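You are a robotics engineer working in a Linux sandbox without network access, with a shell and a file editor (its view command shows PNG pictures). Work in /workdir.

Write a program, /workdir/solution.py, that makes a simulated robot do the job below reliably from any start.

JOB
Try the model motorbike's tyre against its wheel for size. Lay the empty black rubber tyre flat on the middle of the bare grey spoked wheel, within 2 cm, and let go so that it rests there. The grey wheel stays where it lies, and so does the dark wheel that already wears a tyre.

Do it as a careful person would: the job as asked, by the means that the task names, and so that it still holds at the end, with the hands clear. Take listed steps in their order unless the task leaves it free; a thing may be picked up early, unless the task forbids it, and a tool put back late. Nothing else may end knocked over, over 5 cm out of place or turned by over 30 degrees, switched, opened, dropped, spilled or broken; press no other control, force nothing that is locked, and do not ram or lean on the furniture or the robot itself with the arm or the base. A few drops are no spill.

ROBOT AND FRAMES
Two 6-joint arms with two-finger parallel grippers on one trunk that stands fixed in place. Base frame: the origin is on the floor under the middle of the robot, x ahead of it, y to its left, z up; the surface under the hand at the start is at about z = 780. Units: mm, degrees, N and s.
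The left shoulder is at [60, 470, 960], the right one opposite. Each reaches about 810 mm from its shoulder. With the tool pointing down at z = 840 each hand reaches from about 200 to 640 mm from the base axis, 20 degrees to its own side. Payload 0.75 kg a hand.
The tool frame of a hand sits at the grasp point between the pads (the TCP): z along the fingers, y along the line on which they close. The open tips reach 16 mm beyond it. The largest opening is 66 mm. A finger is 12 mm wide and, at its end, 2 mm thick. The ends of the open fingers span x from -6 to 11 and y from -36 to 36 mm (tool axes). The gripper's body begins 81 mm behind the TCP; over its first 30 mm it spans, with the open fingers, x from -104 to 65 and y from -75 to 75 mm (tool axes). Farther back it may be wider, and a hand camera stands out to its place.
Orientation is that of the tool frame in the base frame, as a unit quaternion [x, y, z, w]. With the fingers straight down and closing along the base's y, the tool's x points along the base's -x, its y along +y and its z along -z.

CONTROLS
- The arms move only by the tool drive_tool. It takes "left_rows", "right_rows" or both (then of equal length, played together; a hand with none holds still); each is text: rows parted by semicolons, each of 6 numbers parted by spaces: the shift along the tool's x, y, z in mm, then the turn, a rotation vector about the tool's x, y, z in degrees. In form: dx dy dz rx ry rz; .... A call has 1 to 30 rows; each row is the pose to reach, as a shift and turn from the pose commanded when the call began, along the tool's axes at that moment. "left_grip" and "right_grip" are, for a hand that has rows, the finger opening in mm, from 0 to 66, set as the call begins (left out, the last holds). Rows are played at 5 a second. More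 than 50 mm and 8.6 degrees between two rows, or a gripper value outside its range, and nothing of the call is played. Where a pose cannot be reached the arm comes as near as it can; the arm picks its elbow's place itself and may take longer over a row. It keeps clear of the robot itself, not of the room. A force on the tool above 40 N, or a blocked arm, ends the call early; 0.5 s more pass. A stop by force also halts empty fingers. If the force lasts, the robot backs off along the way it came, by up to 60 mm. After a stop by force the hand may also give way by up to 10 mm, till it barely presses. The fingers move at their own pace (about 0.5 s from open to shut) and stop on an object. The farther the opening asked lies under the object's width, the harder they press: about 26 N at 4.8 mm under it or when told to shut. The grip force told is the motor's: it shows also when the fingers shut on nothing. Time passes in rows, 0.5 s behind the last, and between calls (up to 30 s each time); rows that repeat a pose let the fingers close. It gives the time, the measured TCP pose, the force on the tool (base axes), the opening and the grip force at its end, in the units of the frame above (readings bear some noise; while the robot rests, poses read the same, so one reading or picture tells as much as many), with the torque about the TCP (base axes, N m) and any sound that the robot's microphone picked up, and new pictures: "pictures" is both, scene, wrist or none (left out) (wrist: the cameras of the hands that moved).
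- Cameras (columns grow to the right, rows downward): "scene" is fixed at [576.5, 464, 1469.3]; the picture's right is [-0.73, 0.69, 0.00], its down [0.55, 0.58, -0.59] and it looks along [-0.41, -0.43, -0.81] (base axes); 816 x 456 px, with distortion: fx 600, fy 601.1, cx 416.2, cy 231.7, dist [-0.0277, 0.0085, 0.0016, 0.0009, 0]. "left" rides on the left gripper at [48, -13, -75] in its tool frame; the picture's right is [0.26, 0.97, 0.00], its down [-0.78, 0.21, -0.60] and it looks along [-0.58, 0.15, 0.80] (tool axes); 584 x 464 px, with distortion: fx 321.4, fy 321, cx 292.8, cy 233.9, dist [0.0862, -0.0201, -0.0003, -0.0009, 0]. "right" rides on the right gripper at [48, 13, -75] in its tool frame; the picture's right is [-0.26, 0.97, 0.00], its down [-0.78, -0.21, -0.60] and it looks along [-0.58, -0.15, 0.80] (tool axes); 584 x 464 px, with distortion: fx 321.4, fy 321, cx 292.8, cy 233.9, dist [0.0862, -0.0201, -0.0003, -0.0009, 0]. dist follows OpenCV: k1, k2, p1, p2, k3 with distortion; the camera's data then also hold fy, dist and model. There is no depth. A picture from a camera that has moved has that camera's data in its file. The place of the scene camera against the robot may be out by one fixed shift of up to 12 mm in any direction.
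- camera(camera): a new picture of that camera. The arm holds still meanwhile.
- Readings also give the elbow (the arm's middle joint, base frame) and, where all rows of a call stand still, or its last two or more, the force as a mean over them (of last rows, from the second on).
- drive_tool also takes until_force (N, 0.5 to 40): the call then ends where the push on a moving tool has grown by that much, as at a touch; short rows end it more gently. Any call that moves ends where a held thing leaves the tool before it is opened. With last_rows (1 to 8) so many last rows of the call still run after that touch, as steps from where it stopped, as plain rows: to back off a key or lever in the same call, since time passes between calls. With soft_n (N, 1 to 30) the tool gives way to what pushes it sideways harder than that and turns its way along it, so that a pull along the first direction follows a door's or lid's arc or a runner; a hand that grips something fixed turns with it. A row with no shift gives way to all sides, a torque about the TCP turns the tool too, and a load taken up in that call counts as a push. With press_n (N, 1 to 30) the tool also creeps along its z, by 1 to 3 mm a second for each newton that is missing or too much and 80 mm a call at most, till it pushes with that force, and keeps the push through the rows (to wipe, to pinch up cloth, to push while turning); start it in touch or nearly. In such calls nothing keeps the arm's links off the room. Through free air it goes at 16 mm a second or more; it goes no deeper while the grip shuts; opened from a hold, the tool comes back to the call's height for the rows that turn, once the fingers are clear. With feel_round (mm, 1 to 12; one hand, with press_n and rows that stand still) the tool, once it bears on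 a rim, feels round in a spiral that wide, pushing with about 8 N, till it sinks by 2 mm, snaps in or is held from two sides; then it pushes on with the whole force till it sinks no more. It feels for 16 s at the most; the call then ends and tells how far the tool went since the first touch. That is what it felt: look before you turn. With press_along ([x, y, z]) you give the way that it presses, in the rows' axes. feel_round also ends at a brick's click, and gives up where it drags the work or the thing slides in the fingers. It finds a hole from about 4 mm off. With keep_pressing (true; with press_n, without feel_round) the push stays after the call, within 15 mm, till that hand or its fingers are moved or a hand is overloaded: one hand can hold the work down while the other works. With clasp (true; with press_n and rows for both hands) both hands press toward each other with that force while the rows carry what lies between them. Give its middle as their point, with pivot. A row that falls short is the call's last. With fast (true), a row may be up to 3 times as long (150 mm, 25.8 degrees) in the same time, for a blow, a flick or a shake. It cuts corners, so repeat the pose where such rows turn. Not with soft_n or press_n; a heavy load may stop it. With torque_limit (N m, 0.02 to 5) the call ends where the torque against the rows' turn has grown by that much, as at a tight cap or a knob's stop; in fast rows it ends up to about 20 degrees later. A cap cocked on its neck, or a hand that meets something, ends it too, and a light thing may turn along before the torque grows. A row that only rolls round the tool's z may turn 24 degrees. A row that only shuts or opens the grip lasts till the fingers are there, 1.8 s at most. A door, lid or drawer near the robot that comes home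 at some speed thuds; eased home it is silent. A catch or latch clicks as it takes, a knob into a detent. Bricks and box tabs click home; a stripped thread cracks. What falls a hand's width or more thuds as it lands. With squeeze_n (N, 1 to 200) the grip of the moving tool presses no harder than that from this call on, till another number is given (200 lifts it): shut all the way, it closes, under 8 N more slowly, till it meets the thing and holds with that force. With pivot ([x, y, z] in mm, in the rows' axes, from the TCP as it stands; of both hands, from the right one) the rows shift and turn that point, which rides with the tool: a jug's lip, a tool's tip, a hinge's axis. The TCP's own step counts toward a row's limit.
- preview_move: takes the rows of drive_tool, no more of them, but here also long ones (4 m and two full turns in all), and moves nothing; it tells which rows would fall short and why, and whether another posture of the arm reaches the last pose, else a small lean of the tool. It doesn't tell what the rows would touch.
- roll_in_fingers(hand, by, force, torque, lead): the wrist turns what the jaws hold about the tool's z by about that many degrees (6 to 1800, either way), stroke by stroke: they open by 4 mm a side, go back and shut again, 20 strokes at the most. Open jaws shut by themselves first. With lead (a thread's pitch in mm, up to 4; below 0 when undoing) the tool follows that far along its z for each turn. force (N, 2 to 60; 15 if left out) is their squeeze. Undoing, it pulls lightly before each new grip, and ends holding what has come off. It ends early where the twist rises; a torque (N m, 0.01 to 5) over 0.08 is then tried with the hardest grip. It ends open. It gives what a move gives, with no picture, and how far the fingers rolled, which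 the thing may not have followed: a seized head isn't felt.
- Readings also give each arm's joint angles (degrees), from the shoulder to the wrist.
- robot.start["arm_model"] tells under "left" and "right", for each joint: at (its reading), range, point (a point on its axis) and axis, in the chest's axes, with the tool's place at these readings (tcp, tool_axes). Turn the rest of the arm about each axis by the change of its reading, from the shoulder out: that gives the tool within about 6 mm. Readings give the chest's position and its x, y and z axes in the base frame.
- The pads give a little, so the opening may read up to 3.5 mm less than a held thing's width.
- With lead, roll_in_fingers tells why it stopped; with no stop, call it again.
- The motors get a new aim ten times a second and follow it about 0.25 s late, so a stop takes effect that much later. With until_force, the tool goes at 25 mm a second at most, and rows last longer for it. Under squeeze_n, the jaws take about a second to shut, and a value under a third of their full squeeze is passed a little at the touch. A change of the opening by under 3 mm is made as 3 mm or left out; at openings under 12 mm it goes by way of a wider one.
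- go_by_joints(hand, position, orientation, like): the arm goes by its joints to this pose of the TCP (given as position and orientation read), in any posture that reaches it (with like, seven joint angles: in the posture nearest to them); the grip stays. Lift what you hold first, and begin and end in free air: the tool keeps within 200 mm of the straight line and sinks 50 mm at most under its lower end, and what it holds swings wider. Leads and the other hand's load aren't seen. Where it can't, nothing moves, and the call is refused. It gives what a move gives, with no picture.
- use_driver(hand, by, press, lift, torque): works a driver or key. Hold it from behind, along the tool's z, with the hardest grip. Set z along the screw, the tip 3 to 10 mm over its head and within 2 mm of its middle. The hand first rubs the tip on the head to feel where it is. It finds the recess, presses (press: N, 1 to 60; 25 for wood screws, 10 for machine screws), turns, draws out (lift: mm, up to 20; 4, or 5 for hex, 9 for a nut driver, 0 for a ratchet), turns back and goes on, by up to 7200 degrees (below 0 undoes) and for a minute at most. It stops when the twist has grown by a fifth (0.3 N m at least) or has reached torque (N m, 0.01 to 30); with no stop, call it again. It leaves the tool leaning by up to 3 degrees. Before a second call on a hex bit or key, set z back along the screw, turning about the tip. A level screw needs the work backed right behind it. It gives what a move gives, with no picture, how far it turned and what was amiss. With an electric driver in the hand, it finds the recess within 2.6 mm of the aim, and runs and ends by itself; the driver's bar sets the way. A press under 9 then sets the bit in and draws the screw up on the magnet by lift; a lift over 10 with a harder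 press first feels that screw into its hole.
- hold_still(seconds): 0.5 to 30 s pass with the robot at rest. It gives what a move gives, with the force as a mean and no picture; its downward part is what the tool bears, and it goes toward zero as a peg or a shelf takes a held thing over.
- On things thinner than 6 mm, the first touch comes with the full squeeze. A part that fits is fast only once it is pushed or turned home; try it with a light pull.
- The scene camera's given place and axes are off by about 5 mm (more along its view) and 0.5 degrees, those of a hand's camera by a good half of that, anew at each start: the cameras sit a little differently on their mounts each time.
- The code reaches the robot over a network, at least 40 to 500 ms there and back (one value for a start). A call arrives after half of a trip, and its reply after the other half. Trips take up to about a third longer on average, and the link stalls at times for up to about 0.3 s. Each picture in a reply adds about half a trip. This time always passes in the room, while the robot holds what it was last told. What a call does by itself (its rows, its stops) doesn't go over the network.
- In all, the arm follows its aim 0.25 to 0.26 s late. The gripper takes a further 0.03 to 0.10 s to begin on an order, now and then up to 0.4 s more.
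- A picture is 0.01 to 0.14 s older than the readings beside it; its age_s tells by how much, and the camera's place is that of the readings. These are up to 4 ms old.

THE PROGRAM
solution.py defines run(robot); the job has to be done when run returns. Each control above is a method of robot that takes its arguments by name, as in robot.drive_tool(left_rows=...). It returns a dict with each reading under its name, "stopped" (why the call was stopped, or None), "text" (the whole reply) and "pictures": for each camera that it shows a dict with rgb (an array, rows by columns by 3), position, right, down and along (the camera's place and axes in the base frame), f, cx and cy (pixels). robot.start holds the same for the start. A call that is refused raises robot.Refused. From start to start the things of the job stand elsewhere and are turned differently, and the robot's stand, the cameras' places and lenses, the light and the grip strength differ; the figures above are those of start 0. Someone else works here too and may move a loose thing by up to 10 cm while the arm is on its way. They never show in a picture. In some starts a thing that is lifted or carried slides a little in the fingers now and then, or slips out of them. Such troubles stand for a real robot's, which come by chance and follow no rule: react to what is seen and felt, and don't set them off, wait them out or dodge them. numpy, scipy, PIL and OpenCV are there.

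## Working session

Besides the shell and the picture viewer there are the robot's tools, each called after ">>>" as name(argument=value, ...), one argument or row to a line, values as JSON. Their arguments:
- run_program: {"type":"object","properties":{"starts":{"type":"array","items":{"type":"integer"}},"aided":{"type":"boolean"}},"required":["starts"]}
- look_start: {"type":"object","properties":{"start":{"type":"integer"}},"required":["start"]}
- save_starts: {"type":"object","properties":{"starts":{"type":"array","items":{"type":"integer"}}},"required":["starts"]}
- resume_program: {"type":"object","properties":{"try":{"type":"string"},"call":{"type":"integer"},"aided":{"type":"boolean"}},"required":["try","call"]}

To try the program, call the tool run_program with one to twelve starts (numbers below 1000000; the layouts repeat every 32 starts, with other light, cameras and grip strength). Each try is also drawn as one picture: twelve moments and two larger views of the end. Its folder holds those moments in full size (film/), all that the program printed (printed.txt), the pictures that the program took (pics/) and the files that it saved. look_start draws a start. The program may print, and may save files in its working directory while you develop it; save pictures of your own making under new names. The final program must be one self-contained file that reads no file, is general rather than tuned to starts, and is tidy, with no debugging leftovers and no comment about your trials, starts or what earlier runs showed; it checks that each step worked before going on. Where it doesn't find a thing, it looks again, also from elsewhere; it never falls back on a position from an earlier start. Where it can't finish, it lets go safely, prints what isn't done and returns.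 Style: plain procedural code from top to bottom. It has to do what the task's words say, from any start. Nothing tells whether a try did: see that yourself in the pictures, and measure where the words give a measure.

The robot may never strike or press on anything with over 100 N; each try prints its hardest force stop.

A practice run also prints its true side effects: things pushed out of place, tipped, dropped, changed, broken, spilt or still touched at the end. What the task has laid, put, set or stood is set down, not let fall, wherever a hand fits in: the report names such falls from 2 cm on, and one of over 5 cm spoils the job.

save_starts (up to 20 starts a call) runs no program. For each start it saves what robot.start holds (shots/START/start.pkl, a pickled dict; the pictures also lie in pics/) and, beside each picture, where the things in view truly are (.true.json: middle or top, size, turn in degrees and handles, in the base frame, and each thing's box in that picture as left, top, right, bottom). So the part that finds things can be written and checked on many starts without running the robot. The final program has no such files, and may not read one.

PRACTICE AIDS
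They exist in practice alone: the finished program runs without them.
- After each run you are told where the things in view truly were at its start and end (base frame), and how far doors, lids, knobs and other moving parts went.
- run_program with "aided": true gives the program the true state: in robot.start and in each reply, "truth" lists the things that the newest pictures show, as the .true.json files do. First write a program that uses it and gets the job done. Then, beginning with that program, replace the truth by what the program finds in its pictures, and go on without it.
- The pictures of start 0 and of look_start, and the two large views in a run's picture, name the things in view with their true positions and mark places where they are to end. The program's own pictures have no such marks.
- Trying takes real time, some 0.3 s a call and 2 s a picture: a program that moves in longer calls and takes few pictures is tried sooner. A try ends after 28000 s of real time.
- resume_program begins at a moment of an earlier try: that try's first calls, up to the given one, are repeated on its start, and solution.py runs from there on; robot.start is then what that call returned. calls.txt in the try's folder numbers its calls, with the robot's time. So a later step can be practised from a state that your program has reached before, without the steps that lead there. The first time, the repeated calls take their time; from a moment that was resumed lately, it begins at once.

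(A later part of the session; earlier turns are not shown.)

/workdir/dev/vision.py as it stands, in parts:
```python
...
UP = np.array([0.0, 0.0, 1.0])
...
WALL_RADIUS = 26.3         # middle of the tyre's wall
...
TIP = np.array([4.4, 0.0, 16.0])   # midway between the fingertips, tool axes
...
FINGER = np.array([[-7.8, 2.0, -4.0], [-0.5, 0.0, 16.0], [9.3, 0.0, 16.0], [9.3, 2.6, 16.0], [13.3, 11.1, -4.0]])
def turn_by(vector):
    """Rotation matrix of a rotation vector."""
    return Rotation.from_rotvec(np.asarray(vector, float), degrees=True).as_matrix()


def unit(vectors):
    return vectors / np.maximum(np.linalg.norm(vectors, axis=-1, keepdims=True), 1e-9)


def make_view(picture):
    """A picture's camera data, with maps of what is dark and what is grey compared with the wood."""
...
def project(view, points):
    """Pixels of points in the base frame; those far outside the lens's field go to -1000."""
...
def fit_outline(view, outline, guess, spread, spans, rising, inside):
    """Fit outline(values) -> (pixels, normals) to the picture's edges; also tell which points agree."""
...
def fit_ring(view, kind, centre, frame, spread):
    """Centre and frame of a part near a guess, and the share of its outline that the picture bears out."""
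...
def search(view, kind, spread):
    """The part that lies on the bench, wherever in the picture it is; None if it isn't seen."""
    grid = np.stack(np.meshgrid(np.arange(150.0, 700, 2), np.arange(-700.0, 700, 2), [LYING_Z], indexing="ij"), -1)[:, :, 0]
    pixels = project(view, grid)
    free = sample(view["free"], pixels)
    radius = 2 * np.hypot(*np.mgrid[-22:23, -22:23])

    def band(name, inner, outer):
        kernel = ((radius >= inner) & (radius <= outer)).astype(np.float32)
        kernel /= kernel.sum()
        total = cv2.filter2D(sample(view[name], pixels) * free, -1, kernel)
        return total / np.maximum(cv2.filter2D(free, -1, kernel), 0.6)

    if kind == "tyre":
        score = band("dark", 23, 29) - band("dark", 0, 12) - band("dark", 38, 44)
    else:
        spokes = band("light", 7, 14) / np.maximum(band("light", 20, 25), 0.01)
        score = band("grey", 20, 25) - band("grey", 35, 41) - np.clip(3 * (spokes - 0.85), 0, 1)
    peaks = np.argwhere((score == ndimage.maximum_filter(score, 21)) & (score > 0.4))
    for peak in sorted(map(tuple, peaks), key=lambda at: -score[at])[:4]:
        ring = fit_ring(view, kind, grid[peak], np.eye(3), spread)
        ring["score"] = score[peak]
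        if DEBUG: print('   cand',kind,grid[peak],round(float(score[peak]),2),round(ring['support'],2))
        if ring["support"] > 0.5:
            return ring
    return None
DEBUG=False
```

```bash
cd /workdir/dev; python3 - <<'E'
s=open('vision.py').read()
s=s.replace("        ring[\"score\"] = score[peak]\n","").replace("        if DEBUG: print('   cand',kind,grid[peak],round(float(score[peak]),2),round(ring['support'],2))\n","").replace("DEBUG=False\n","")
s+='''

def finger_corners(gap, side):
    return (FINGER + [0, gap / 2, 0]) * [1, side, 1]


def calibrate(view, gap):
    """How far the hand camera sits from its given place, told by the open fingers; view in tool axes."""
    def outline(shift):
        pixels, normals = [], []
        for side in (-1, 1):
            corners = finger_corners(gap, side) - shift
            for k in (0, 1, 3):
                edge = project(view, np.linspace(corners[k], corners[k + 1], 16)[2:-2])
                across, down = unit(edge[-1] - edge[0])
                pixels.append(edge)
                normals.append(np.tile([side * down, -side * across], (len(edge), 1)))
        return np.vstack(pixels), np.vstack(normals)

    shift, agree = fit_outline(view, outline, np.zeros(3), np.full(3, 10.0), (35, 20, 10, 5, 3), "red", "dark")
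    return shift if agree.mean() > 0.8 else None


def mask_fingers(view, gap):
    """Mark the pixels that the fingers hide; view in tool axes."""
    for side in (-1, 1):
        corners = project(view, finger_corners(gap, side))
        corners[0] += 500 * unit(corners[0] - corners[1])
        corners[4] += 500 * unit(corners[4] - corners[3])
        polygon = [np.round(corners).astype(np.int32)]
        cv2.fillPoly(view["free"], polygon, 0)
        cv2.polylines(view["free"], polygon, True, 0, 5)
'''
open('vision.py','w').write(s)
E
cat > t2.py <<'E'
import vision,pickle,json,time,numpy as np
from vision import *
np.set_printoptions(linewidth=200,suppress=True,precision=1)
for s in range(20):
    d=pickle.load(open(f'../shots/{s}/start.pkl','rb')); out=[]
    for h in('left','right'):
        v=make_view(d['pictures'][h]); R=Rotation.from_quat(d[h+'_orientation']).as_matrix()
        v['position']=(v['position']-d[h+'_position'])@R; v['axes']=v['axes']@R
        out.append(calibrate(v,d[h+'_finger_gap']))
    print(s,*out,end=' | ')
E
python3 t2.py
cat > arm.py <<'E'


PLAY = np.array([0.14, 1.0, 0.0, 0.48, 0.15, 0.2, 0.2])   # how far each joint trails its command


def jacobian(model, angles):
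    """Shift and turn of the TCP for a degree of each joint."""
    turn, shift, points, axes = np.eye(3), np.zeros(3), [], []
    for at, point, axis, angle in zip(model["at"], model["point"], model["axis"], angles):
        points.append(turn @ point + shift)
        axes.append(turn @ axis)
        step = turn_by(np.multiply(axis, angle - at))
        shift = shift + turn @ (point - step @ point)
        turn = turn @ step
    levers = turn @ model["tcp"] + shift - points
    return np.vstack([np.radians(np.cross(axes, levers)).T, np.transpose(axes)])


def new_arm(robot, hand):
    model = robot.start["arm_model"][hand]
    return {"robot": robot, "hand": hand, "model": model, "reading": robot.start, "lag": np.zeros(7),
            "shoulder": np.add(model["point"][1], robot.start["chest position"]),
            "side": 1 if hand == "left" else -1, "level": np.eye(3), "camera_shift": None}


def read(arm, name):
    return np.array(arm["reading"][f"{arm['hand']}_{name}"], float)


def pose(arm):
    """Place of the fingertips and the tool's axes, with the tilt that the camera found taken out."""
    turn = Rotation.from_quat(read(arm, "orientation")).as_matrix()
    return read(arm, "position") + turn @ TIP, arm["level"] @ turn


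def move(arm, tip, turn, step=25.0, grip=None, pictures="none"):
    """Take the fingertips straight to a pose, leading each joint by its lag. False if the call was stopped."""
    hand = arm["hand"]
    now = arm["level"].T @ pose(arm)[1]
    turn = arm["level"].T @ turn
    way = np.r_[tip - turn @ TIP - read(arm, "position"), Rotation.from_matrix(turn @ now.T).as_rotvec(degrees=True)]
    count = int(np.clip(np.ceil(max(np.linalg.norm(way[:3]) / step, np.linalg.norm(way[3:]) / 5)), 2, 29))
    angles, lag = read(arm, "joint angles"), arm["lag"]
    lead = jacobian(arm["model"], angles) @ lag
    commanded = turn_by(lead[3:]) @ now
    rows = []
    for k in range(1, count + 1):
        effect = jacobian(arm["model"], angles)
        change = np.linalg.pinv(effect, 1e-3) @ way / count
        angles, lag = angles + change, np.clip(lag + 10 * change, -PLAY, PLAY)
        aim = way * k / count + effect @ lag - lead
        rows.append(" ".join(f"{value:.2f}" for value in np.r_[aim[:3] @ commanded, aim[3:] @ commanded]))
    order = {f"{hand}_rows": "; ".join(rows + rows[-1:]), "pictures": pictures}
    if grip is not None:
        order[f"{hand}_grip"] = grip
    arm["reading"], arm["lag"] = arm["robot"].drive_tool(**order), lag
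    return not arm["reading"]["stopped"]


def set_grip(arm, opening):
    hand = arm["hand"]
    order = {f"{hand}_rows": "; ".join(["0 0 0 0 0 0"] * 4), f"{hand}_grip": opening}
    arm["reading"] = arm["robot"].drive_tool(**order)
    return float(read(arm, "finger_gap"))


def hand_view(arm):
    """A new picture of the hand camera, placed by the fingertips, with the fingers masked."""
    hand = arm["hand"]
    view = make_view(arm["robot"].camera(camera=hand)["pictures"][hand])
    tip, turn = pose(arm)
    as_read, gap = arm["level"].T @ turn, read(arm, "finger_gap")
    view["position"], view["axes"] = (view["position"] - read(arm, "position")) @ as_read, view["axes"] @ as_read
    if arm["camera_shift"] is None and gap > 60:
        arm["camera_shift"] = calibrate(view, gap)
    if arm["camera_shift"] is not None:
        view["position"] = view["position"] + arm["camera_shift"]
    mask_fingers(view, gap)
    view["position"], view["axes"] = tip + turn @ (view["position"] - TIP), view["axes"] @ turn.T
    return view


def turn_between(start, end):
    """The shortest rotation that takes one direction to another."""
    return Rotation.align_vectors([end], [start])[0].as_matrix()


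def take_as_level(arm, ring):
    """Correct the tool's tilt by a part that lies flat, and give that part in the corrected frame."""
    fix, tip = turn_between(ring["frame"][:, 2], UP), pose(arm)[0]
    arm["level"] = fix @ arm["level"]
    return dict(ring, centre=tip + fix @ (ring["centre"] - tip), frame=np.eye(3))


def facing(arm, place):
    """Tool axes with the fingers down and the camera looking away from the shoulder, toward a place."""
    ahead = unit((place - arm["shoulder"]) * [1, 1, 0])
    return np.column_stack([-ahead, np.cross(UP, ahead), -UP])


def park(arm):
    place = arm["shoulder"] + [260, 0, 50]
    move(arm, place, facing(arm, place), grip=66)
E
cat > shim.py <<'E'


import pickle
LOG=[]
class Spy:
    def __init__(s,robot): s.r=robot; s.start=robot.start; s.Refused=robot.Refused; LOG.append(('start',{},robot.start))
    def __getattr__(s,name):
        def call(**kw):
            r=getattr(s.r,name)(**kw); LOG.append((name,kw,r))
            extra=[l[:160] for l in r['text'].split('\n') if not l.startswith(('left_','right_','chest','clock','left joints allow','right joints allow'))]
            if extra and name!='preview_move': NOTE('  !',len(LOG)-1,name,extra)
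            return r
        return call
NOTES=[]
def NOTE(*a): NOTES.append(' '.join(str(x) for x in a))
def truth(name):
    for n,kw,r in LOG[::-1]:
        for t in r.get('truth',[]):
            if name in t['name']: return t
np.set_printoptions(linewidth=200,suppress=True,precision=1)
_run=run
def run(robot):
    try: _run(Spy(robot))
    finally:
        pickle.dump(LOG,open('log.pkl','wb')); open('notes.txt','w').write('\n'.join(NOTES)+'\n')
E
cat > exp1.py <<'E'


def tilt(f): return np.degrees(f[:2,2])
def run(robot):
    arm, other = new_arm(robot,"left"), new_arm(robot,"right")
    v=make_view(robot.start["pictures"]["scene"])
    tyre=search(v,"tyre",[20,20,.3,1,1]); wheel=search(v,"wheel",[20,20,.3,1,1])
    park(other)
    def show(tag,ring,name):
        t=truth(name); NOTE(len(LOG)-1,tag,'tip',pose(arm)[0],'tooltilt',tilt(-pose(arm)[1]),'err',ring['centre']-t['centre'],'tilt',tilt(ring['frame']),'sup %.2f'%ring['support'],'lvl',tilt(arm['level']),'true',t['centre'],t.get('top_z'))
    def go(tip,turn,**k):
        move(arm,tip,turn,**k); NOTE('     miss',pose(arm)[0]-tip,'F',read(arm,'contact_force'))
    turn=facing(arm,tyre['centre'])
    go(tyre['centre']+85*UP+15*turn[:,0],turn,grip=66)
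    tyre=search(hand_view(arm),"tyre",[20,20,10,8,8]); show('hover',tyre,'rubber tyre'); NOTE('shift',arm['camera_shift'])
    tyre=take_as_level(arm,tyre)
    for h in (40,18,-3.5):
        go(tyre['centre']+h*UP-WALL_RADIUS*turn[:,1],turn,grip=30,step=10)
        tyre=fit_ring(hand_view(arm),'tyre',tyre['centre'],tyre['frame'],[10,10,10,3,3]); show('h%g'%h,tyre,'rubber tyre')
        if h>30: tyre=take_as_level(arm,tyre)
    NOTE('gap',set_grip(arm,0),read(arm,'gripper_force'))
    def held(tag):
        tip,turn=pose(arm); v=hand_view(arm)
        ring=fit_ring(v,'tyre',tip+turn@[0,WALL_RADIUS,-3.5],turn@np.diag([-1,1,-1.]),[5,3,5,10,10]); show(tag,ring,'rubber tyre')
        NOTE('     inhand',(ring['centre']-tip)@turn,np.degrees(ring['frame'][:,2]@turn)[:2],'gap',read(arm,'finger_gap'),truth('rubber tyre')['corners'])
        return v,ring,(ring['centre']-tip)@turn
    held('closed')
    go(pose(arm)[0]+38*UP,turn,step=10); z=pose(arm)[0][2]
    held('lifted')
    turn=facing(arm,wheel['centre'])
    p=wheel['centre']+35*turn[:,1]-5*turn[:,0]; p[2]=z
    go(p,turn)
    v,ring,off=held('view')
    wheel=search(v,'wheel',[20,20,10,3,3]); show('wheel',wheel,'spoked wheel')
    wheel=take_as_level(arm,wheel)
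    for h in (34,22,16,13,11,9,7):
        go(wheel['centre']+h*UP-turn@off,turn,step=10)
        held('over%g'%h)
        if h==34: robot.camera(camera='scene')
    set_grip(arm,22); hand_view(arm)
    go(pose(arm)[0]+30*UP,turn,step=10)
    go(wheel['centre']+90*UP+15*turn[:,0],turn,grip=66)
    v=hand_view(arm); robot.camera(camera='scene')
    ring=fit_ring(v,'tyre',wheel['centre']+12*UP,np.eye(3),[10,10,10,8,8]); show('end',ring,'rubber tyre'); NOTE(ring['centre']-wheel['centre'],truth('spoked wheel'))
E
cat vision.py arm.py exp1.py shim.py > ../solution.py
```

```text
0 [-1.8  1.4  1.7] [-0.4 -0.7 -1.9] | 1 [-3.8  1.7 -4.2] [ 0.6  1.  -0.7] | 2 [2.5 0.9 0.3] [-2.5 -2.2  1.5] | 3 [ 3.8 -0.7 -1.4] [0.7 2.8 0.7] | 4 [ 2.3  2.  -2.7] [-3.3 -1.4  0.5] | 5 [-3.2  0.3  3.2] [-0.6  0.3 -2. ] | 6 [ 2.2 -1.8 -0.5] [-3.3 -0.7  2.7] | 7 [0.  5.2 1.5] [ 0.6  0.1 -2. ] | 8 [-5.2  0.6  3.2] [ 1.6  1.8 -0.4] | 9 [ 3.8  0.9 -4. ] [ 3.4  1.9 -3.8] | 10 [ 3.7  0.7 -3.1] [-0.2  0.4  0.4] | 11 [ 2.6  1.9 -2.2] [-1.   0.7  2.7] | 12 [-3.8  2.7 -0.3] [-3.9  0.   2.8] | 13 [ 0.7 -2.7 -0.6] [1.2 0.1 0.1] | 14 [-1.5 -1.4  1.2] [-5.4 -2.8  5.1] | 15 [ 3.5  5.9 -2.8] [ 3.  -0.  -2.3] | 16 None [ 3.9  0.6 -1.9] | 17 [ 1.1 -1.3 -4.2] [-4.6 -5.8  2.7] | 18 [-1.   4.2  8.3] [-2.6  1.1  2.4] | 19 [-5.6 -3.7  2. ] [ 4.9 -0.5 -4.8] | 
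```

>>> run_program(
  starts=[0,1],
  aided=true,
)

```text
start 0: the program ran to its end; ended at 38 s after 36 calls; force stops 0; side effects: none; picture: runs/004_start0/film.png
truly, at the start (base frame, mm): black rubber tyre middle [440.0, 250.0, 787.0]; grey spoked wheel middle [438.0, 141.0, 787.0], turned -16.0 degrees; grey model engine middle [404.0, -42.0, 793.0], turned -90.0 degrees; timer dial middle [575.0, -185.0, 828.0], turned to 0.0 degrees (shut 0.0, open 355.0); kitchen timer middle [575.0, -185.0, 797.0], turned -90.0 degrees; black computer mouse middle [630.0, -69.0, 801.0], turned -87.0 degrees; left mouse button middle [653.0, -50.0, 810.0], turned to -0.0 degrees (shut 0.0, open 2.0); right mouse button middle [656.0, -85.0, 810.0], turned to -0.0 degrees (shut 0.0, open 2.0); scroll wheel middle [662.0, -68.0, 802.0], turned to 0.0 degrees (shut 0.0, open 360.0); steel tweezers middle [654.0, 112.0, 788.0], turned 43.0 degrees; tweezer leg middle [652.0, 102.0, 788.0], turned to -0.0 degrees (shut 0.0, open 6.0)
truly, at the end (base frame, mm): black rubber tyre middle [440.0, 141.0, 798.0]; grey spoked wheel middle [440.0, 142.0, 787.0], turned -13.0 degrees; steel tweezers middle [654.0, 112.0, 788.0], turned 43.0 degrees; tweezer leg middle [652.0, 102.0, 788.0], turned to -0.0 degrees (shut 0.0, open 6.0); instruction sheet middle [657.0, 175.0, 783.0], its own corners [[502.0, 268.0, 780.0], [517.0, 61.0, 780.0], [811.0, 82.0, 783.0], [797.0, 289.0, 784.0]], 100% lying open; left mouse button middle [653.0, -50.0, 810.0], turned to -0.0 degrees (shut 0.0, open 2.0); black computer mouse middle [630.0, -69.0, 801.0], turned -87.0 degrees; scroll wheel middle [662.0, -68.0, 802.0], turned to 0.0 degrees (shut 0.0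, open 360.0); right mouse button middle [656.0, -85.0, 810.0], turned to -0.0 degrees (shut 0.0, open 2.0); curved black tubing middle [761.0, 121.0, 784.0]; pencil middle [600.0, -425.0, 784.0], turned -2.0 degrees; timer dial middle [575.0, -185.0, 828.0], turned to 0.0 degrees (shut 0.0, open 355.0); grey engine plate middle [788.0, 136.0, 785.0], turned -90.0 degrees; kitchen timer middle [575.0, -185.0, 797.0], turned -90.0 degrees; blue sprue nippers middle [759.0, -31.0, 787.0], turned -90.0 degrees; steel parts dish middle [595.0, -305.0, 801.0], turned -90.0 degrees
truly, parts that move: timer dial turns from 0 (shut) to 355 (open) degrees: 0 at the start, 0 to 0 on the way, 0 at the end; left mouse button turns from 0 (shut) to 2 (open) degrees: -0 at the start, -0 to -0 on the way, -0 at the end; right mouse button turns from 0 (shut) to 2 (open) degrees: -0 at the start, -0 to -0 on the way, -0 at the end; scroll wheel turns from 0 (shut) to 360 (open) degrees: 0 at the start, 0 to 0 on the way, 0 at the end; tweezer leg turns from 0 (shut) to 6 (open) degrees: -0 at the start, -0 to -0 on the way, -0 at the end

start 1: the program ran to its end; ended at 49 s after 36 calls; force stops 0; side effects: none; picture: runs/004_start1/film.png
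truly, at the start (base frame, mm): black rubber tyre middle [440.0, 300.0, 787.0]; grey spoked wheel middle [364.0, 80.0, 787.0], turned -103.0 degrees; grey model engine middle [438.0, -31.0, 793.0], turned -90.0 degrees; timer dial middle [575.0, -135.0, 828.0], turned to 0.0 degrees (shut 0.0, open 355.0); kitchen timer middle [575.0, -135.0, 797.0], turned -90.0 degrees; black computer mouse middle [630.0, -19.0, 801.0], turned -87.0 degrees; left mouse button middle [653.0, 0.0, 810.0], turned to -0.0 degrees (shut 0.0, open 2.0); right mouse button middle [656.0, -35.0, 810.0], turned to -0.0 degrees (shut 0.0, open 2.0); wooden display base middle [610.0, 640.0, 789.0], turned -90.0 degrees; scroll wheel middle [662.0, -17.0, 802.0], turned to 0.0 degrees (shut 0.0, open 360.0); narrow sprue middle [698.0, 457.0, 787.0], turned -90.0 degrees; steel parts dish middle [595.0, -255.0, 801.0], turned -90.0 degrees; steel tweezers middle [654.0, 162.0, 788.0], turned 43.0 degrees; tweezer leg middle [652.0, 152.0, 788.0], turned to -0.0 degrees (shut 0.0, open 6.0)
truly, at the end (base frame, mm): black rubber tyre middle [355.0, 82.0, 794.0]; grey spoked wheel middle [378.0, 99.0, 787.0], turned -141.0 degrees; grey model engine middle [438.0, -31.0, 793.0], turned -90.0 degrees; black computer mouse middle [630.0, -19.0, 801.0], turned -87.0 degrees; steel tweezers middle [654.0, 162.0, 788.0], turned 43.0 degrees; tweezer leg middle [652.0, 152.0, 788.0], turned to -0.0 degrees (shut 0.0, open 6.0); timer dial middle [575.0, -135.0, 828.0], turned to 0.0 degrees (shut 0.0, open 355.0); left mouse button middle [653.0, 0.0, 810.0], turned to -0.0 degrees (shut 0.0, open 2.0); kitchen timer middle [575.0, -135.0, 797.0], turned -90.0 degrees; right mouse button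 middle [656.0, -35.0, 810.0], turned to -0.0 degrees (shut 0.0, open 2.0); scroll wheel middle [662.0, -17.0, 802.0], turned to 0.0 degrees (shut 0.0, open 360.0); instruction sheet middle [657.0, 225.0, 783.0], its own corners [[502.0, 318.0, 780.0], [517.0, 111.0, 780.0], [811.0, 132.0, 783.0], [796.0, 339.0, 784.0]], 100% lying open; pencil middle [600.0, -375.0, 784.0], turned -2.0 degrees; blue sprue nippers middle [759.0, 19.0, 787.0], turned -90.0 degrees; steel parts dish middle [595.0, -255.0, 801.0], turned -90.0 degrees; magnifying glass middle [650.0, -500.0, 789.0], turned -20.0 degrees
truly, parts that move: timer dial turns from 0 (shut) to 355 (open) degrees: 0 at the start, 0 to 0 on the way, 0 at the end; left mouse button turns from 0 (shut) to 2 (open) degrees: -0 at the start, -0 to -0 on the way, -0 at the end; right mouse button turns from 0 (shut) to 2 (open) degrees: -0 at the start, -0 to -0 on the way, -0 at the end; scroll wheel turns from 0 (shut) to 360 (open) degrees: 0 at the start, 0 to 0 on the way, 0 at the end; tweezer leg turns from 0 (shut) to 6 (open) degrees: -0 at the start, -0 to -0 on the way, -0 at the end; nipper handle turns from 0 (shut) to 18 (open) degrees: -0 at the start, -0 to -0 on the way, -0 at the end
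```

```bash
cd /workdir/dev; cut -c1-175 ../runs/004_start0/notes.txt; echo; cut -c1-175 ../runs/004_start1/notes.txt
cat > sheet.py <<'E'
import sys,pickle,cv2,numpy as np
L=pickle.load(open(f'../runs/{sys.argv[1]}/log.pkl','rb')); sel=[int(a) for a in sys.argv[2:]]
ims=[]
for i,(n,kw,r) in enumerate(L):
    for c in('left','right'):
        if i and c in r.get('pictures',{}) and (not sel or i in sel):
            im=((r['pictures'][c]['rgb'][:290,40:540,::-1]/255.)**.75*255).astype(np.uint8).copy(); cv2.putText(im,str(i),(10,280),0,1,(0,255,255),2); ims.append(im)
while len(ims)%3: ims.append(ims[0]*0)
cv2.imwrite('../pics/w.png',np.vstack([np.hstack(ims[i:i+3]) for i in range(0,len(ims),3)]))
E
python3 sheet.py 004_start1 9 13 15 17 22 24 26 28 30 32 35 33
```

```text
     miss [-1.  -0.  -4.1] F [-14.4   8.5  -0.3]
  ! 3 camera ['taken']
3 hover tip [437.7 252.9 867.8] tooltilt [ 0.7 -0.5] err [-3.6  0.3 -1.7] tilt [2.3 0.4] sup 0.92 lvl [0. 0.] true [440.0, 250.0, 787.0] 793.0
shift [-1.9  2.3  1.7]
     miss [ 0.4  0.1 -0.5] F [ 4.  -2.7  5.1]
  ! 5 camera ['taken']
5 h40 tip [427.1 228.2 824.7] tooltilt [-0.2 -0. ] err [-1.1  2.3 -0.6] tilt [0.9 0.4] sup 0.78 lvl [-2.3 -0.4] true [440.0, 250.0, 787.0] 793.0
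     miss [ 0.9  0.5 -0.3] F [ 3.9 -3.1  6. ]
  ! 7 camera ['taken']
7 h18 tip [427.2 230.2 804.4] tooltilt [-0.1  0.1] err [-1.1  2.2  0.1] tilt [0.4 0.1] sup 0.72 lvl [-3.2 -0.8] true [440.0, 250.0, 787.0] 793.0
     miss [-0.9  0.  -0.2] F [2.  0.5 4.3]
  ! 9 camera ['taken']
9 h-3.5 tip [424.9 229.4 783.4] tooltilt [ 0.2 -0.1] err [-1.7  2.5 -0.1] tilt [0.7 0.5] sup 0.56 lvl [-3.2 -0.8] true [440.0, 250.0, 787.0] 793.0
gap 7.8 26.0
  ! 11 camera ['taken']
11 closed tip [425.  230.3 782.7] tooltilt [ 0.2 -0.2] err [-1.9  2.5  0.7] tilt [ 0.3 -1.9] sup 0.39 lvl [-3.2 -0.8] true [440.0, 249.0, 787.0] 794.0
     inhand [-0.9 24.9 -4.9] [-0.9 -1.5] gap 7.8 [[469.0, 260.0, 788.0], [430.0, 279.0, 787.0], [411.0, 239.0, 787.0], [445.0, 219.0, 787.0]]
     miss [ 1.1 -1.1  0.3] F [-1.9  1.7 -9.1]
  ! 13 camera ['taken']
13 lifted tip [426.1 229.2 821. ] tooltilt [0.2 0. ] err [-1.3  2.3  0.9] tilt [-0.7 -1.3] sup 0.45 lvl [-3.2 -0.8] true [441.0, 248.0, 825.0] 832.0
     inhand [-1.3 25.  -4.9] [ 0.1 -1.6] gap 7.4 [[471.0, 259.0, 826.0], [431.0, 278.0, 825.0], [412.0, 238.0, 825.0], [447.0, 218.0, 825.0]]
     miss [-1.   0.1 -0.3] F [-19.1  13.5   0.3]
  ! 15 camera ['taken']
15 view tip [476.2 159.6 820.8] tooltilt [-0.2 -0.3] err [-1.7  2.9  0.7] tilt [-1.1 -1.7] sup 0.45 lvl [-3.2 -0.8] true [495.0, 175.0, 825.0] 832.0
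     inhand [-1.  25.  -4.8] [-0.2 -1.6] gap 7.4 [[526.0, 174.0, 826.0], [496.0, 206.0, 825.0], [464.0, 171.0, 824.0], [495.0, 144.0, 825.0]]
15 wheel tip [476.2 159.6 820.8] tooltilt [-0.2 -0.3] err [-0.2  1.7  1.1] tilt [-0.6 -1. ] sup 0.65 lvl [-3.2 -0.8] true [438.0, 141.0, 787.0] None
     miss [ 0.8  0.9 -1.3] F [ 17.6 -15.1  -3.2]
  ! 17 camera ['taken']
17 over34 tip [421.2 124.7 816.7] tooltilt [ 0.3 -0. ] err [-1.5  2.8  0.3] tilt [-0.5 -1.1] sup 0.41 lvl [-2.6  0.2] true [440.0, 140.0, 821.0] 828.0
     inhand [-1.4 24.9 -4.7] [-0.  -1.4] gap 7.4 [[471.0, 139.0, 822.0], [441.0, 171.0, 821.0], [409.0, 135.0, 820.0], [439.0, 109.0, 820.0]]
  ! 18 camera ['taken']
     miss [ 0.6 -0.7  2.2] F [ 2.9 -2.2  5.7]
  ! 20 camera ['taken']
20 over22 tip [421.  123.1 808.2] tooltilt [-0.4 -0. ] err [-2.2  3.2  1. ] tilt [-1.1 -1.6] sup 0.40 lvl [-2.6  0.2] true [440.0, 138.0, 812.0] 820.0
     inhand [-1.  24.6 -4.8] [-0.5 -1.6] gap 7.4 [[471.0, 138.0, 814.0], [440.0, 169.0, 813.0], [409.0, 134.0, 811.0], [439.0, 107.0, 812.0]]
     miss [0.3 0.2 0.3] F [ 4.1 -4.   5.8]
  ! 22 camera ['taken']
22 over16 tip [420.7 124.  800.3] tooltilt [-0.2  0.3] err [-0.9  3.6 -0.2] tilt [-7.3  2.6] sup 0.31 lvl [-2.6  0.2] true [439.0, 139.0, 804.0] 811.0
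     inhand [-1.  25.5 -3.5] [ 6.9 -2.9] gap 7.4 [[470.0, 138.0, 805.0], [440.0, 170.0, 804.0], [408.0, 135.0, 803.0], [439.0, 108.0, 804.0]]
     miss [ 0.2  0.1 -0.1] F [-11.5  12.1   2.2]
  ! 24 camera ['taken']
24 over13 tip [420.6 123.9 796.9] tooltilt [ 0.3 -0.1] err [-1.1  3.9  0.2] tilt [-6.   2.4] sup 0.29 lvl [-2.6  0.2] true [439.0, 139.0, 801.0] 808.0
     inhand [-0.9 25.6 -4.4] [ 6.5 -2.1] gap 7.4 [[470.0, 139.0, 802.0], [440.0, 170.0, 801.0], [408.0, 134.0, 800.0], [439.0, 108.0, 800.0]]
     miss [-0.1 -0.3  0.2] F [ 7.5 -6.4  3.9]
  ! 26 camera ['taken']
26 over11 tip [420.3 123.5 795.2] tooltilt [-0.2 -0.2] err [-1.9  2.6  0.9] tilt [-2.1 -2.9] sup 0.32 lvl [-2.6  0.2] true [439.0, 139.0, 800.0] 807.0
     inhand [-0.9 24.7 -5.6] [-0.3 -3.3] gap 7.4 [[470.0, 138.0, 801.0], [439.0, 170.0, 801.0], [408.0, 134.0, 798.0], [438.0, 108.0, 799.0]]
     miss [-0.3 -0.4  0.3] F [ 2.2 -2.8  5.9]
  ! 28 camera ['taken']
28 over9 tip [420.1 123.4 793.3] tooltilt [0.1 0.2] err [-4.1  2.9  0.7] tilt [12.2 -5.6] sup 0.24 lvl [-2.6  0.2] true [438.0, 139.0, 800.0] 810.0
     inhand [ 1.5 23.1 -7.5] [-13.    3.5] gap 7.4 [[469.0, 139.0, 803.0], [438.0, 170.0, 803.0], [407.0, 139.0, 797.0], [438.0, 108.0, 797.0]]
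     miss [-0.4 -0.5  1.2] F [-1.6  0.9  6.3]
  ! 30 camera ['taken']
30 over7 tip [420.  123.3 792.2] tooltilt [-0. -0.] err [-3.   2.9 -1.4] tilt [ 8.1 -1.9] sup 0.22 lvl [-2.6  0.2] true [438.0, 139.0, 800.0] 810.0
     inhand [ 0.5 23.9 -6.4] [-7.5  3.8] gap 7.4 [[468.0, 139.0, 803.0], [437.0, 170.0, 803.0], [407.0, 139.0, 796.0], [438.0, 108.0, 796.0]]
  ! 32 camera ['taken']
     miss [-0.9  0.7 -4.2] F [-2.7  2.5 -8.3]
     miss [0.9 3.  0.2] F [12.4 -9.9 -4. ]
  ! 35 camera ['taken']
  ! 36 camera ['taken']
36 end tip [427.  154.9 878.9] tooltilt [ 0.3 -0.3] err [-0.3  2.   0. ] tilt [ 0.9 -3.3] sup 0.76 lvl [-2.6  0.2] true [440.0, 141.0, 798.0] 806.0
[2.3 0.8 9.3] {'name': 'grey spoked wheel', 'centre': [440.0, 142.0, 787.0], 'size': [56.0, 56.0, 15.0], 'yaw': -13.0, 'tilt': 0, 'foot_top_z': [780.0, 795.0]}

     miss [ 0.5  1.6 -3.2] F [-11.7   6.2  -0.1]
  ! 3 camera ['taken']
3 hover tip [429.3 315.7 868.9] tooltilt [ 0.6 -0.7] err [ 0.5  2.2 -2.2] tilt [ 0.  -2.3] sup 0.94 lvl [0. 0.] true [440.0, 300.0, 787.0] 793.0
shift [-3.1  2.1 -4.3]
     miss [-0.8 -0.  -0.4] F [-11.4   7.6   2.7]
  ! 5 camera ['taken']
5 h40 tip [429.5 274.6 825. ] tooltilt [-0.2 -0. ] err [ 2.7 -1.5 -1.6] tilt [0.8 1.5] sup 0.74 lvl [-0.   2.3] true [440.0, 300.0, 787.0] 793.0
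     miss [-0.1  0.2 -1.2] F [-0.2 -0.6  5.5]
  ! 7 camera ['taken']
7 h18 tip [432.9 275.5 803.1] tooltilt [ 0.1 -0. ] err [ 2.  -0.2 -0.8] tilt [ 0.1 -0. ] sup 0.71 lvl [-0.8  0.7] true [440.0, 300.0, 787.0] 793.0
     miss [-0.1  0.2  0.3] F [ 3.4 -0.6  4.8]
  ! 9 camera ['taken']
9 h-3.5 tip [431.7 275.7 783. ] tooltilt [ 0.1 -0. ] err [ 1.2 -1.  -0.5] tilt [-0.1 -0.3] sup 0.59 lvl [-0.8  0.7] true [440.0, 300.0, 787.0] 793.0
gap 7.3 33.1
  ! 11 camera ['taken']
11 closed tip [431.8 275.8 782.4] tooltilt [ 0. -0.] err [ 1.2 -1.   0.2] tilt [-0.3 -3.3] sup 0.38 lvl [-0.8  0.7] true [440.0, 300.0, 788.0] 795.0
     inhand [ 0.4 25.  -5.8] [-1.  -3.2] gap 7.3 [[467.0, 315.0, 789.0], [430.0, 330.0, 789.0], [413.0, 285.0, 787.0], [451.0, 271.0, 786.0]]
     miss [ 0.4 -1.2  0.3] F [-1.2  0.9 -9.4]
  ! 13 camera ['taken']
13 lifted tip [432.3 274.6 820.7] tooltilt [0.2 0.2] err [ 0.8 -0.3  0.6] tilt [-1.  -2.9] sup 0.47 lvl [-0.8  0.7] true [441.0, 298.0, 826.0] 834.0
     inhand [ 0.  24.9 -6. ] [-0.1 -3.3] gap 7.0 [[468.0, 313.0, 828.0], [426.0, 326.0, 827.0], [414.0, 284.0, 825.0], [456.0, 271.0, 825.0]]
     miss [-0.   1.   0.1] F [-12.6  15.   -0.5]
  ! 15 camera ['taken']
15 view tip [395.8 104.5 820.8] tooltilt [ 0.2 -0.5] err [ 0.4 -2.5  1.1] tilt [-2.1 -2.9] sup 0.47 lvl [-0.8  0.7] true [415.0, 122.0, 826.0] 834.0
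     inhand [-0.3 24.8 -6.2] [-0.5 -3.3] gap 7.0 [[446.0, 122.0, 828.0], [415.0, 153.0, 827.0], [384.0, 122.0, 825.0], [415.0, 91.0, 825.0]]
15 wheel tip [395.8 104.5 820.8] tooltilt [ 0.2 -0.5] err [-0.6  1.5 -1.5] tilt [-1.7 -0.5] sup 0.74 lvl [-0.8  0.7] true [364.0, 80.0, 787.0] None
     miss [ 0.7  1.6 -1.8] F [ 11.1 -14.5  -3.3]
  ! 17 camera ['taken']
17 over34 tip [343.5  67.7 812.6] tooltilt [-0.3 -0.3] err [-0.2 -3.1  0.1] tilt [-3.  -3.2] sup 0.43 lvl [0.9 1.2] true [363.0, 86.0, 819.0] 828.0
     inhand [ 0.1 24.6 -6.3] [-0.6 -3.9] gap 6.6 [[393.0, 86.0, 822.0], [363.0, 117.0, 821.0], [332.0, 86.0, 817.0], [363.0, 55.0, 817.0]]
  ! 18 camera ['taken']
     miss [ 0.1 -0.7  0.3] F [ 2.6 -3.2  4.6]
  ! 20 camera ['taken']
20 over22 tip [342.9  65.4 802.7] tooltilt [-0.4  0.3] err [ 0.1 -3.2 -0.1] tilt [-2.2 -2.1] sup 0.39 lvl [0.9 1.2] true [362.0, 84.0, 809.0] 817.0
     inhand [-0.  24.6 -6.2] [-0.7 -2.9] gap 6.6 [[393.0, 84.0, 811.0], [362.0, 115.0, 810.0], [331.0, 84.0, 806.0], [362.0, 52.0, 807.0]]
     miss [ 1.1 -1.1  0.2] F [-9.7 13.3  2.7]
  ! 22 camera ['taken']
22 over16 tip [343.9  65.  796.6] tooltilt [-0.  -0.3] err [ 0.1 -3.3  0.5] tilt [-2.4 -2.6] sup 0.40 lvl [0.9 1.2] true [363.0, 84.0, 803.0] 811.0
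     inhand [ 0.2 24.8 -6.7] [-0.3 -3.3] gap 6.6 [[394.0, 84.0, 805.0], [363.0, 115.0, 805.0], [332.0, 84.0, 801.0], [363.0, 52.0, 801.0]]
     miss [-1.1  1.3 -2.5] F [  7.5 -11.    0.2]
  ! 24 camera ['taken']
24 over13 tip [341.7  67.4 790.9] tooltilt [0.4 0.1] err [ 0.4 -3.5  0.5] tilt [-5.4 -4.4] sup 0.35 lvl [0.9 1.2] true [361.0, 86.0, 798.0] 808.0
     inhand [-0.4 24.8 -7.7] [ 0.  -7.4] gap 6.6 [[392.0, 86.0, 802.0], [361.0, 117.0, 801.0], [330.0, 86.0, 795.0], [361.0, 54.0, 796.0]]
     miss [0.6 0.1 1.5] F [-8.8 14.3  0.5]
  ! 26 camera ['taken']
26 over11 tip [343.4  66.2 792.9] tooltilt [-0.3  0.1] err [-0.4 -2.6  1.1] tilt [-2.8 -4.4] sup 0.31 lvl [0.9 1.2] true [363.0, 84.0, 799.0] 808.0
     inhand [ 0.  24.5 -7.1] [-1.9 -4.7] gap 6.6 [[393.0, 84.0, 802.0], [363.0, 116.0, 801.0], [332.0, 85.0, 797.0], [363.0, 53.0, 798.0]]
     miss [ 0.8 -0.5  1.7] F [-7.2 11.9  3.2]
  ! 28 camera ['taken']
28 over9 tip [343.7  65.6 791.1] tooltilt [-0.2 -0.1] err [-0.1 -3.3 -0.2] tilt [-5.5 -4.2] sup 0.29 lvl [0.9 1.2] true [363.0, 84.0, 799.0] 808.0
     inhand [-0.2 24.5 -7.6] [ 0.  -6.7] gap 6.6 [[394.0, 84.0, 802.0], [362.0, 115.0, 801.0], [332.0, 84.0, 795.0], [363.0, 53.0, 796.0]]
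     miss [-0.6  0.7 -1.5] F [ 2.7 -5.   5.9]
  ! 30 camera ['taken']
30 over7 tip [342.2  66.8 785.9] tooltilt [-0. -0.] err [ 0.6 -2.2 -1.2] tilt [-19.7  -3.7] sup 0.36 lvl [0.9 1.2] true [361.0, 84.0, 796.0] 809.0
     inhand [-0.3 24.5 -8.8] [  9.4 -17.7] gap 6.6 [[392.0, 84.0, 803.0], [361.0, 115.0, 801.0], [330.0, 85.0, 790.0], [362.0, 54.0, 791.0]]
  ! 32 camera ['taken']
     miss [ 0.5 -0.6 -0.9] F [-0.3  1.8 -8.8]
     miss [-0.5  0.5  0.2] F [  8.8 -12.1  -4.1]
  ! 35 camera ['taken']
  ! 36 camera ['taken']
36 end tip [352.6  93.5 876.8] tooltilt [-0.1 -0.1] err [5.9 0.4 4.1] tilt [ 9.  -6.7] sup 0.53 lvl [0.9 1.2] true [355.0, 82.0, 794.0] 809.0
[-1.5  1.2 11.5] {'name': 'grey spoked wheel', 'centre': [378.0, 99.0, 787.0], 'size': [56.0, 56.0, 15.0], 'yaw': -141.0, 'tilt': 0, 'foot_top_z': [780.0, 795.0]}
```

View /workdir/pics/w.png

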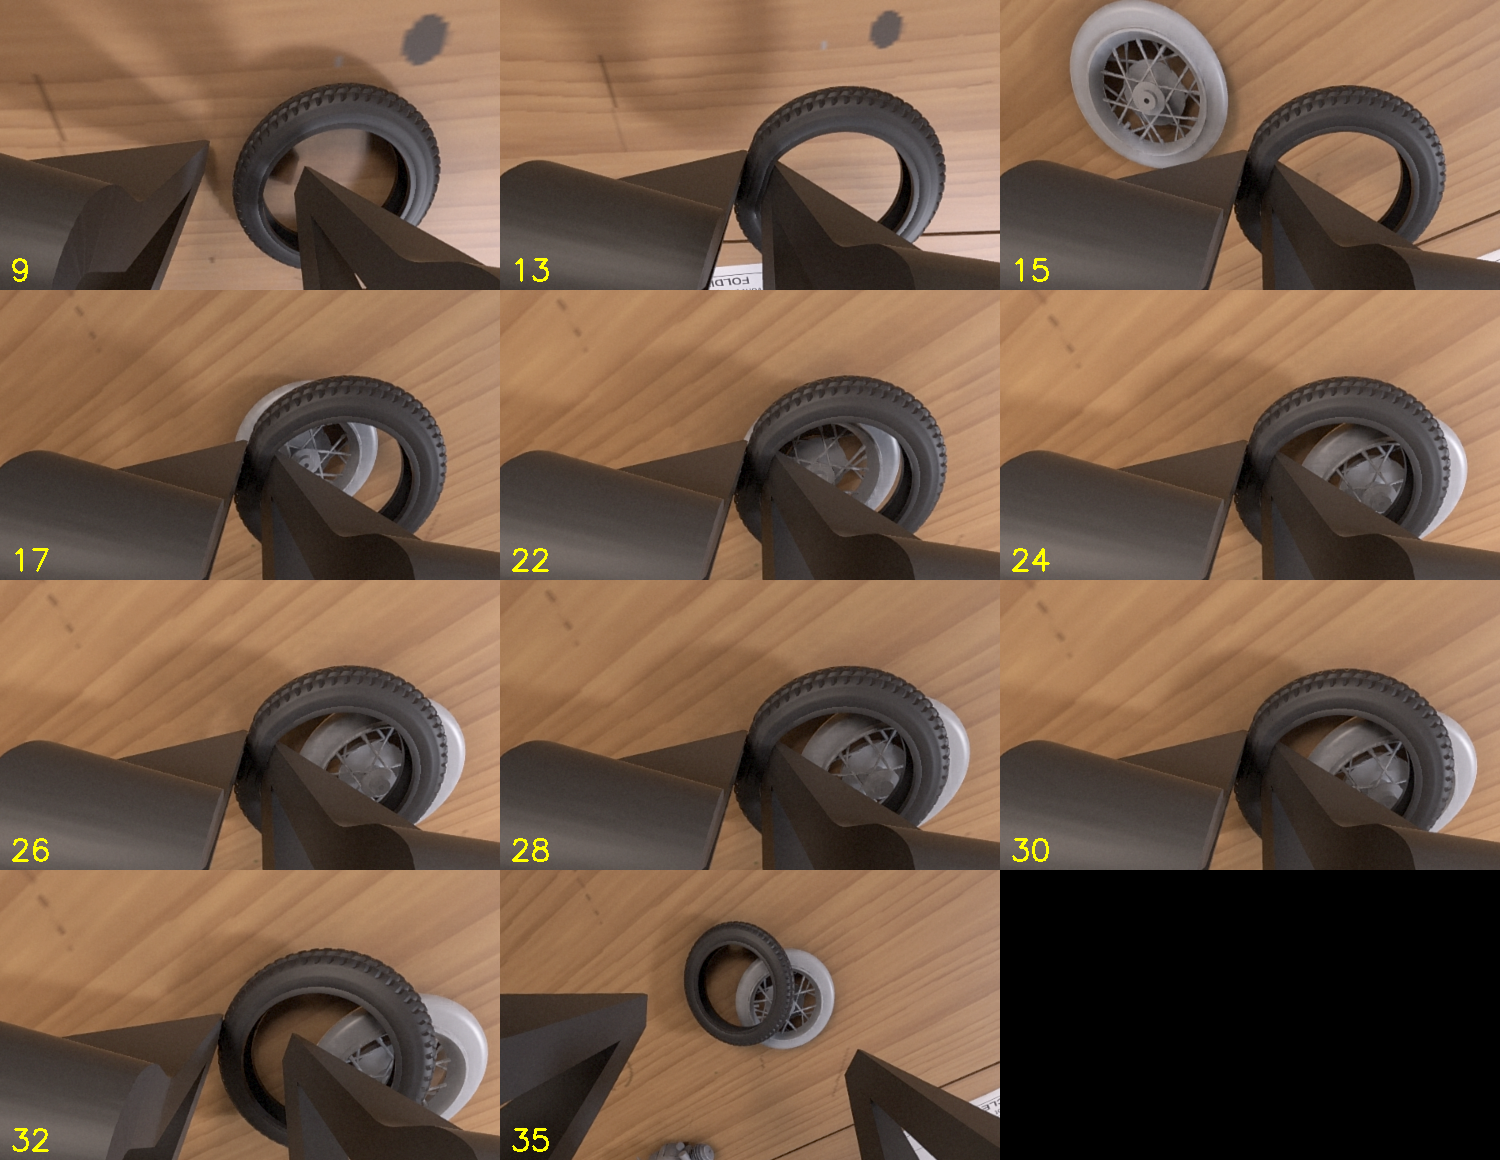

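```bash
cd /workdir/dev; cat > a6.py <<'E'
import pickle,numpy as np
exec(open('vision.py').read()+open('arm.py').read())
np.set_printoptions(linewidth=200,suppress=True,precision=2)
for s in (0,1):
    L=pickle.load(open(f'../runs/004_start{s}/log.pkl','rb'))
    for i in (17,20,22,24,26,28,30,32,36):
        T={t['name']:t for t in L[i][2]['truth']}; w=T['grey spoked wheel']; t=T['black rubber tyre']
        print(s,i,w['centre'],w['tilt'],w['yaw'],w['foot_top_z'],'| tyre',t['centre'],[c[2] for c in t['corners']])
X=[];Y=[]
for s in (0,1):
    L=pickle.load(open(f'../runs/003_start{s}/log.pkl','rb')); m=L[0][2]['arm_model']['left']; E=[];Tq=[]
    for cp,cq,r in L[1:20]:
        J=jacobian(m,r['left_joint angles'])
        e=np.r_[cp-r['left_position'],(Rotation.from_quat(cq)*Rotation.from_quat(r['left_orientation']).inv()).as_rotvec(degrees=True)]
        E.append(np.linalg.pinv(J)@e)
        Tq.append(J[:3].T@r['left_contact_force']*180/np.pi/1000+J[3:].T@r['left_moment'])
    E=np.array(E);Tq=np.array(Tq)
    for j in (0,1,3,4,5,6):
        k=np.polyfit(Tq[:,j],E[:,j],1); print(s,j,k,'res',round(np.std(E[:,j]-np.polyval(k,Tq[:,j])),2),'tau',Tq[:,j].min().round(2),Tq[:,j].max().round(2))
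for s in (0,1):
    L=pickle.load(open(f'../runs/004_start{s}/log.pkl','rb')); m=L[0][2]['arm_model']['left']; q0=np.array(L[0][2]['left_joint angles'])
    for i,(n,kw,r) in enumerate(L):
        if i<2 or i>26: continue
        q=np.array(r['left_joint angles']);J=jacobian(m,q)
        if n=='drive_tool': print(s,i,np.delete(q-q0,2),np.delete(J[:3].T@r['left_contact_force']*180/np.pi/1000+J[3:].T@r['left_moment'],2))
        q0=q
E
python3 a6.py
```

```text
0 17 [438.0, 141.0, 787.0] 0 -16.0 [780.0, 795.0] | tyre [440.0, 140.0, 821.0] [822.0, 821.0, 820.0, 820.0]
0 20 [438.0, 141.0, 787.0] 0 -16.0 [780.0, 795.0] | tyre [440.0, 138.0, 812.0] [814.0, 813.0, 811.0, 812.0]
0 22 [438.0, 141.0, 787.0] 0 -16.0 [780.0, 795.0] | tyre [439.0, 139.0, 804.0] [805.0, 804.0, 803.0, 804.0]
0 24 [438.0, 141.0, 787.0] 0 -16.0 [780.0, 795.0] | tyre [439.0, 139.0, 801.0] [802.0, 801.0, 800.0, 800.0]
0 26 [438.0, 141.0, 788.0] 3 -16.0 [779.0, 798.0] | tyre [439.0, 139.0, 800.0] [801.0, 801.0, 798.0, 799.0]
0 28 [439.0, 140.0, 789.0] 10 -16.0 [775.0, 803.0] | tyre [438.0, 139.0, 800.0] [803.0, 803.0, 797.0, 797.0]
0 30 [439.0, 139.0, 789.0] 11 -15.0 [775.0, 804.0] | tyre [438.0, 139.0, 800.0] [803.0, 803.0, 796.0, 796.0]
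0 32 [440.0, 142.0, 787.0] 0 -13.0 [780.0, 795.0] | tyre [440.0, 141.0, 799.0] [798.0, 800.0, 799.0, 797.0]
0 36 [440.0, 142.0, 787.0] 0 -13.0 [780.0, 795.0] | tyre [440.0, 141.0, 798.0] [797.0, 800.0, 800.0, 797.0]
1 17 [364.0, 80.0, 787.0] 0 -103.0 [780.0, 795.0] | tyre [363.0, 86.0, 819.0] [822.0, 821.0, 817.0, 817.0]
1 20 [364.0, 80.0, 787.0] 0 -103.0 [780.0, 795.0] | tyre [362.0, 84.0, 809.0] [811.0, 810.0, 806.0, 807.0]
1 22 [364.0, 80.0, 787.0] 0 -103.0 [780.0, 795.0] | tyre [363.0, 84.0, 803.0] [805.0, 805.0, 801.0, 801.0]
1 24 [377.0, 96.0, 787.0] 0 -141.0 [780.0, 795.0] | tyre [361.0, 86.0, 798.0] [802.0, 801.0, 795.0, 796.0]
1 26 [378.0, 96.0, 787.0] 0 -142.0 [780.0, 795.0] | tyre [363.0, 84.0, 799.0] [802.0, 801.0, 797.0, 798.0]
1 28 [378.0, 96.0, 787.0] 0 -142.0 [780.0, 795.0] | tyre [363.0, 84.0, 799.0] [802.0, 801.0, 795.0, 796.0]
1 30 [378.0, 97.0, 788.0] 1 -142.0 [780.0, 796.0] | tyre [361.0, 84.0, 796.0] [803.0, 801.0, 790.0, 791.0]
1 32 [378.0, 99.0, 787.0] 0 -141.0 [780.0, 795.0] | tyre [356.0, 82.0, 794.0] [800.0, 803.0, 789.0, 786.0]
1 36 [378.0, 99.0, 787.0] 0 -141.0 [780.0, 795.0] | tyre [355.0, 82.0, 794.0] [802.0, 802.0, 787.0, 787.0]
0 0 [-0.21  0.05] res 0.1 tau -0.54 0.56
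0 1 [ 0.26 -0.91] res 0.82 tau -1.15 3.19
0 3 [-0.09  0.07] res 0.16 tau -5.67 6.35
0 4 [-0.44  0.09] res 0.15 tau -0.38 0.25
0 5 [ 0.03 -0.13] res 0.22 tau -3.45 3.63
0 6 [-1.25  0.04] res 0.29 tau -0.09 0.1
1 0 [-0.25 -0.01] res 0.13 tau -0.57 0.91
1 1 [ 0.27 -0.94] res 0.83 tau -0.66 2.99
1 3 [-0.08  0.08] res 0.17 tau -5.43 5.75
1 4 [-0.46  0.43] res 0.21 tau -0.32 0.25
1 5 [ 0.02 -0.23] res 0.27 tau -3.64 3.65
1 6 [ 0.31 -0.22] res 0.34 tau -0.07 0.08
0 2 [  5.1  39.7 -22.   -0.1 -17.4 -24.2] [-0.16  1.77  5.94  0.09  3.7   0.08]Traceback (most recent call last):
  File "/workdir/dev/a6.py", line 24, in <module>
    q=np.array(r['left_joint angles']);J=jacobian(m,q)
               ~^^^^^^^^^^^^^^^^^^^^^
KeyError: 'left_joint angles'
```

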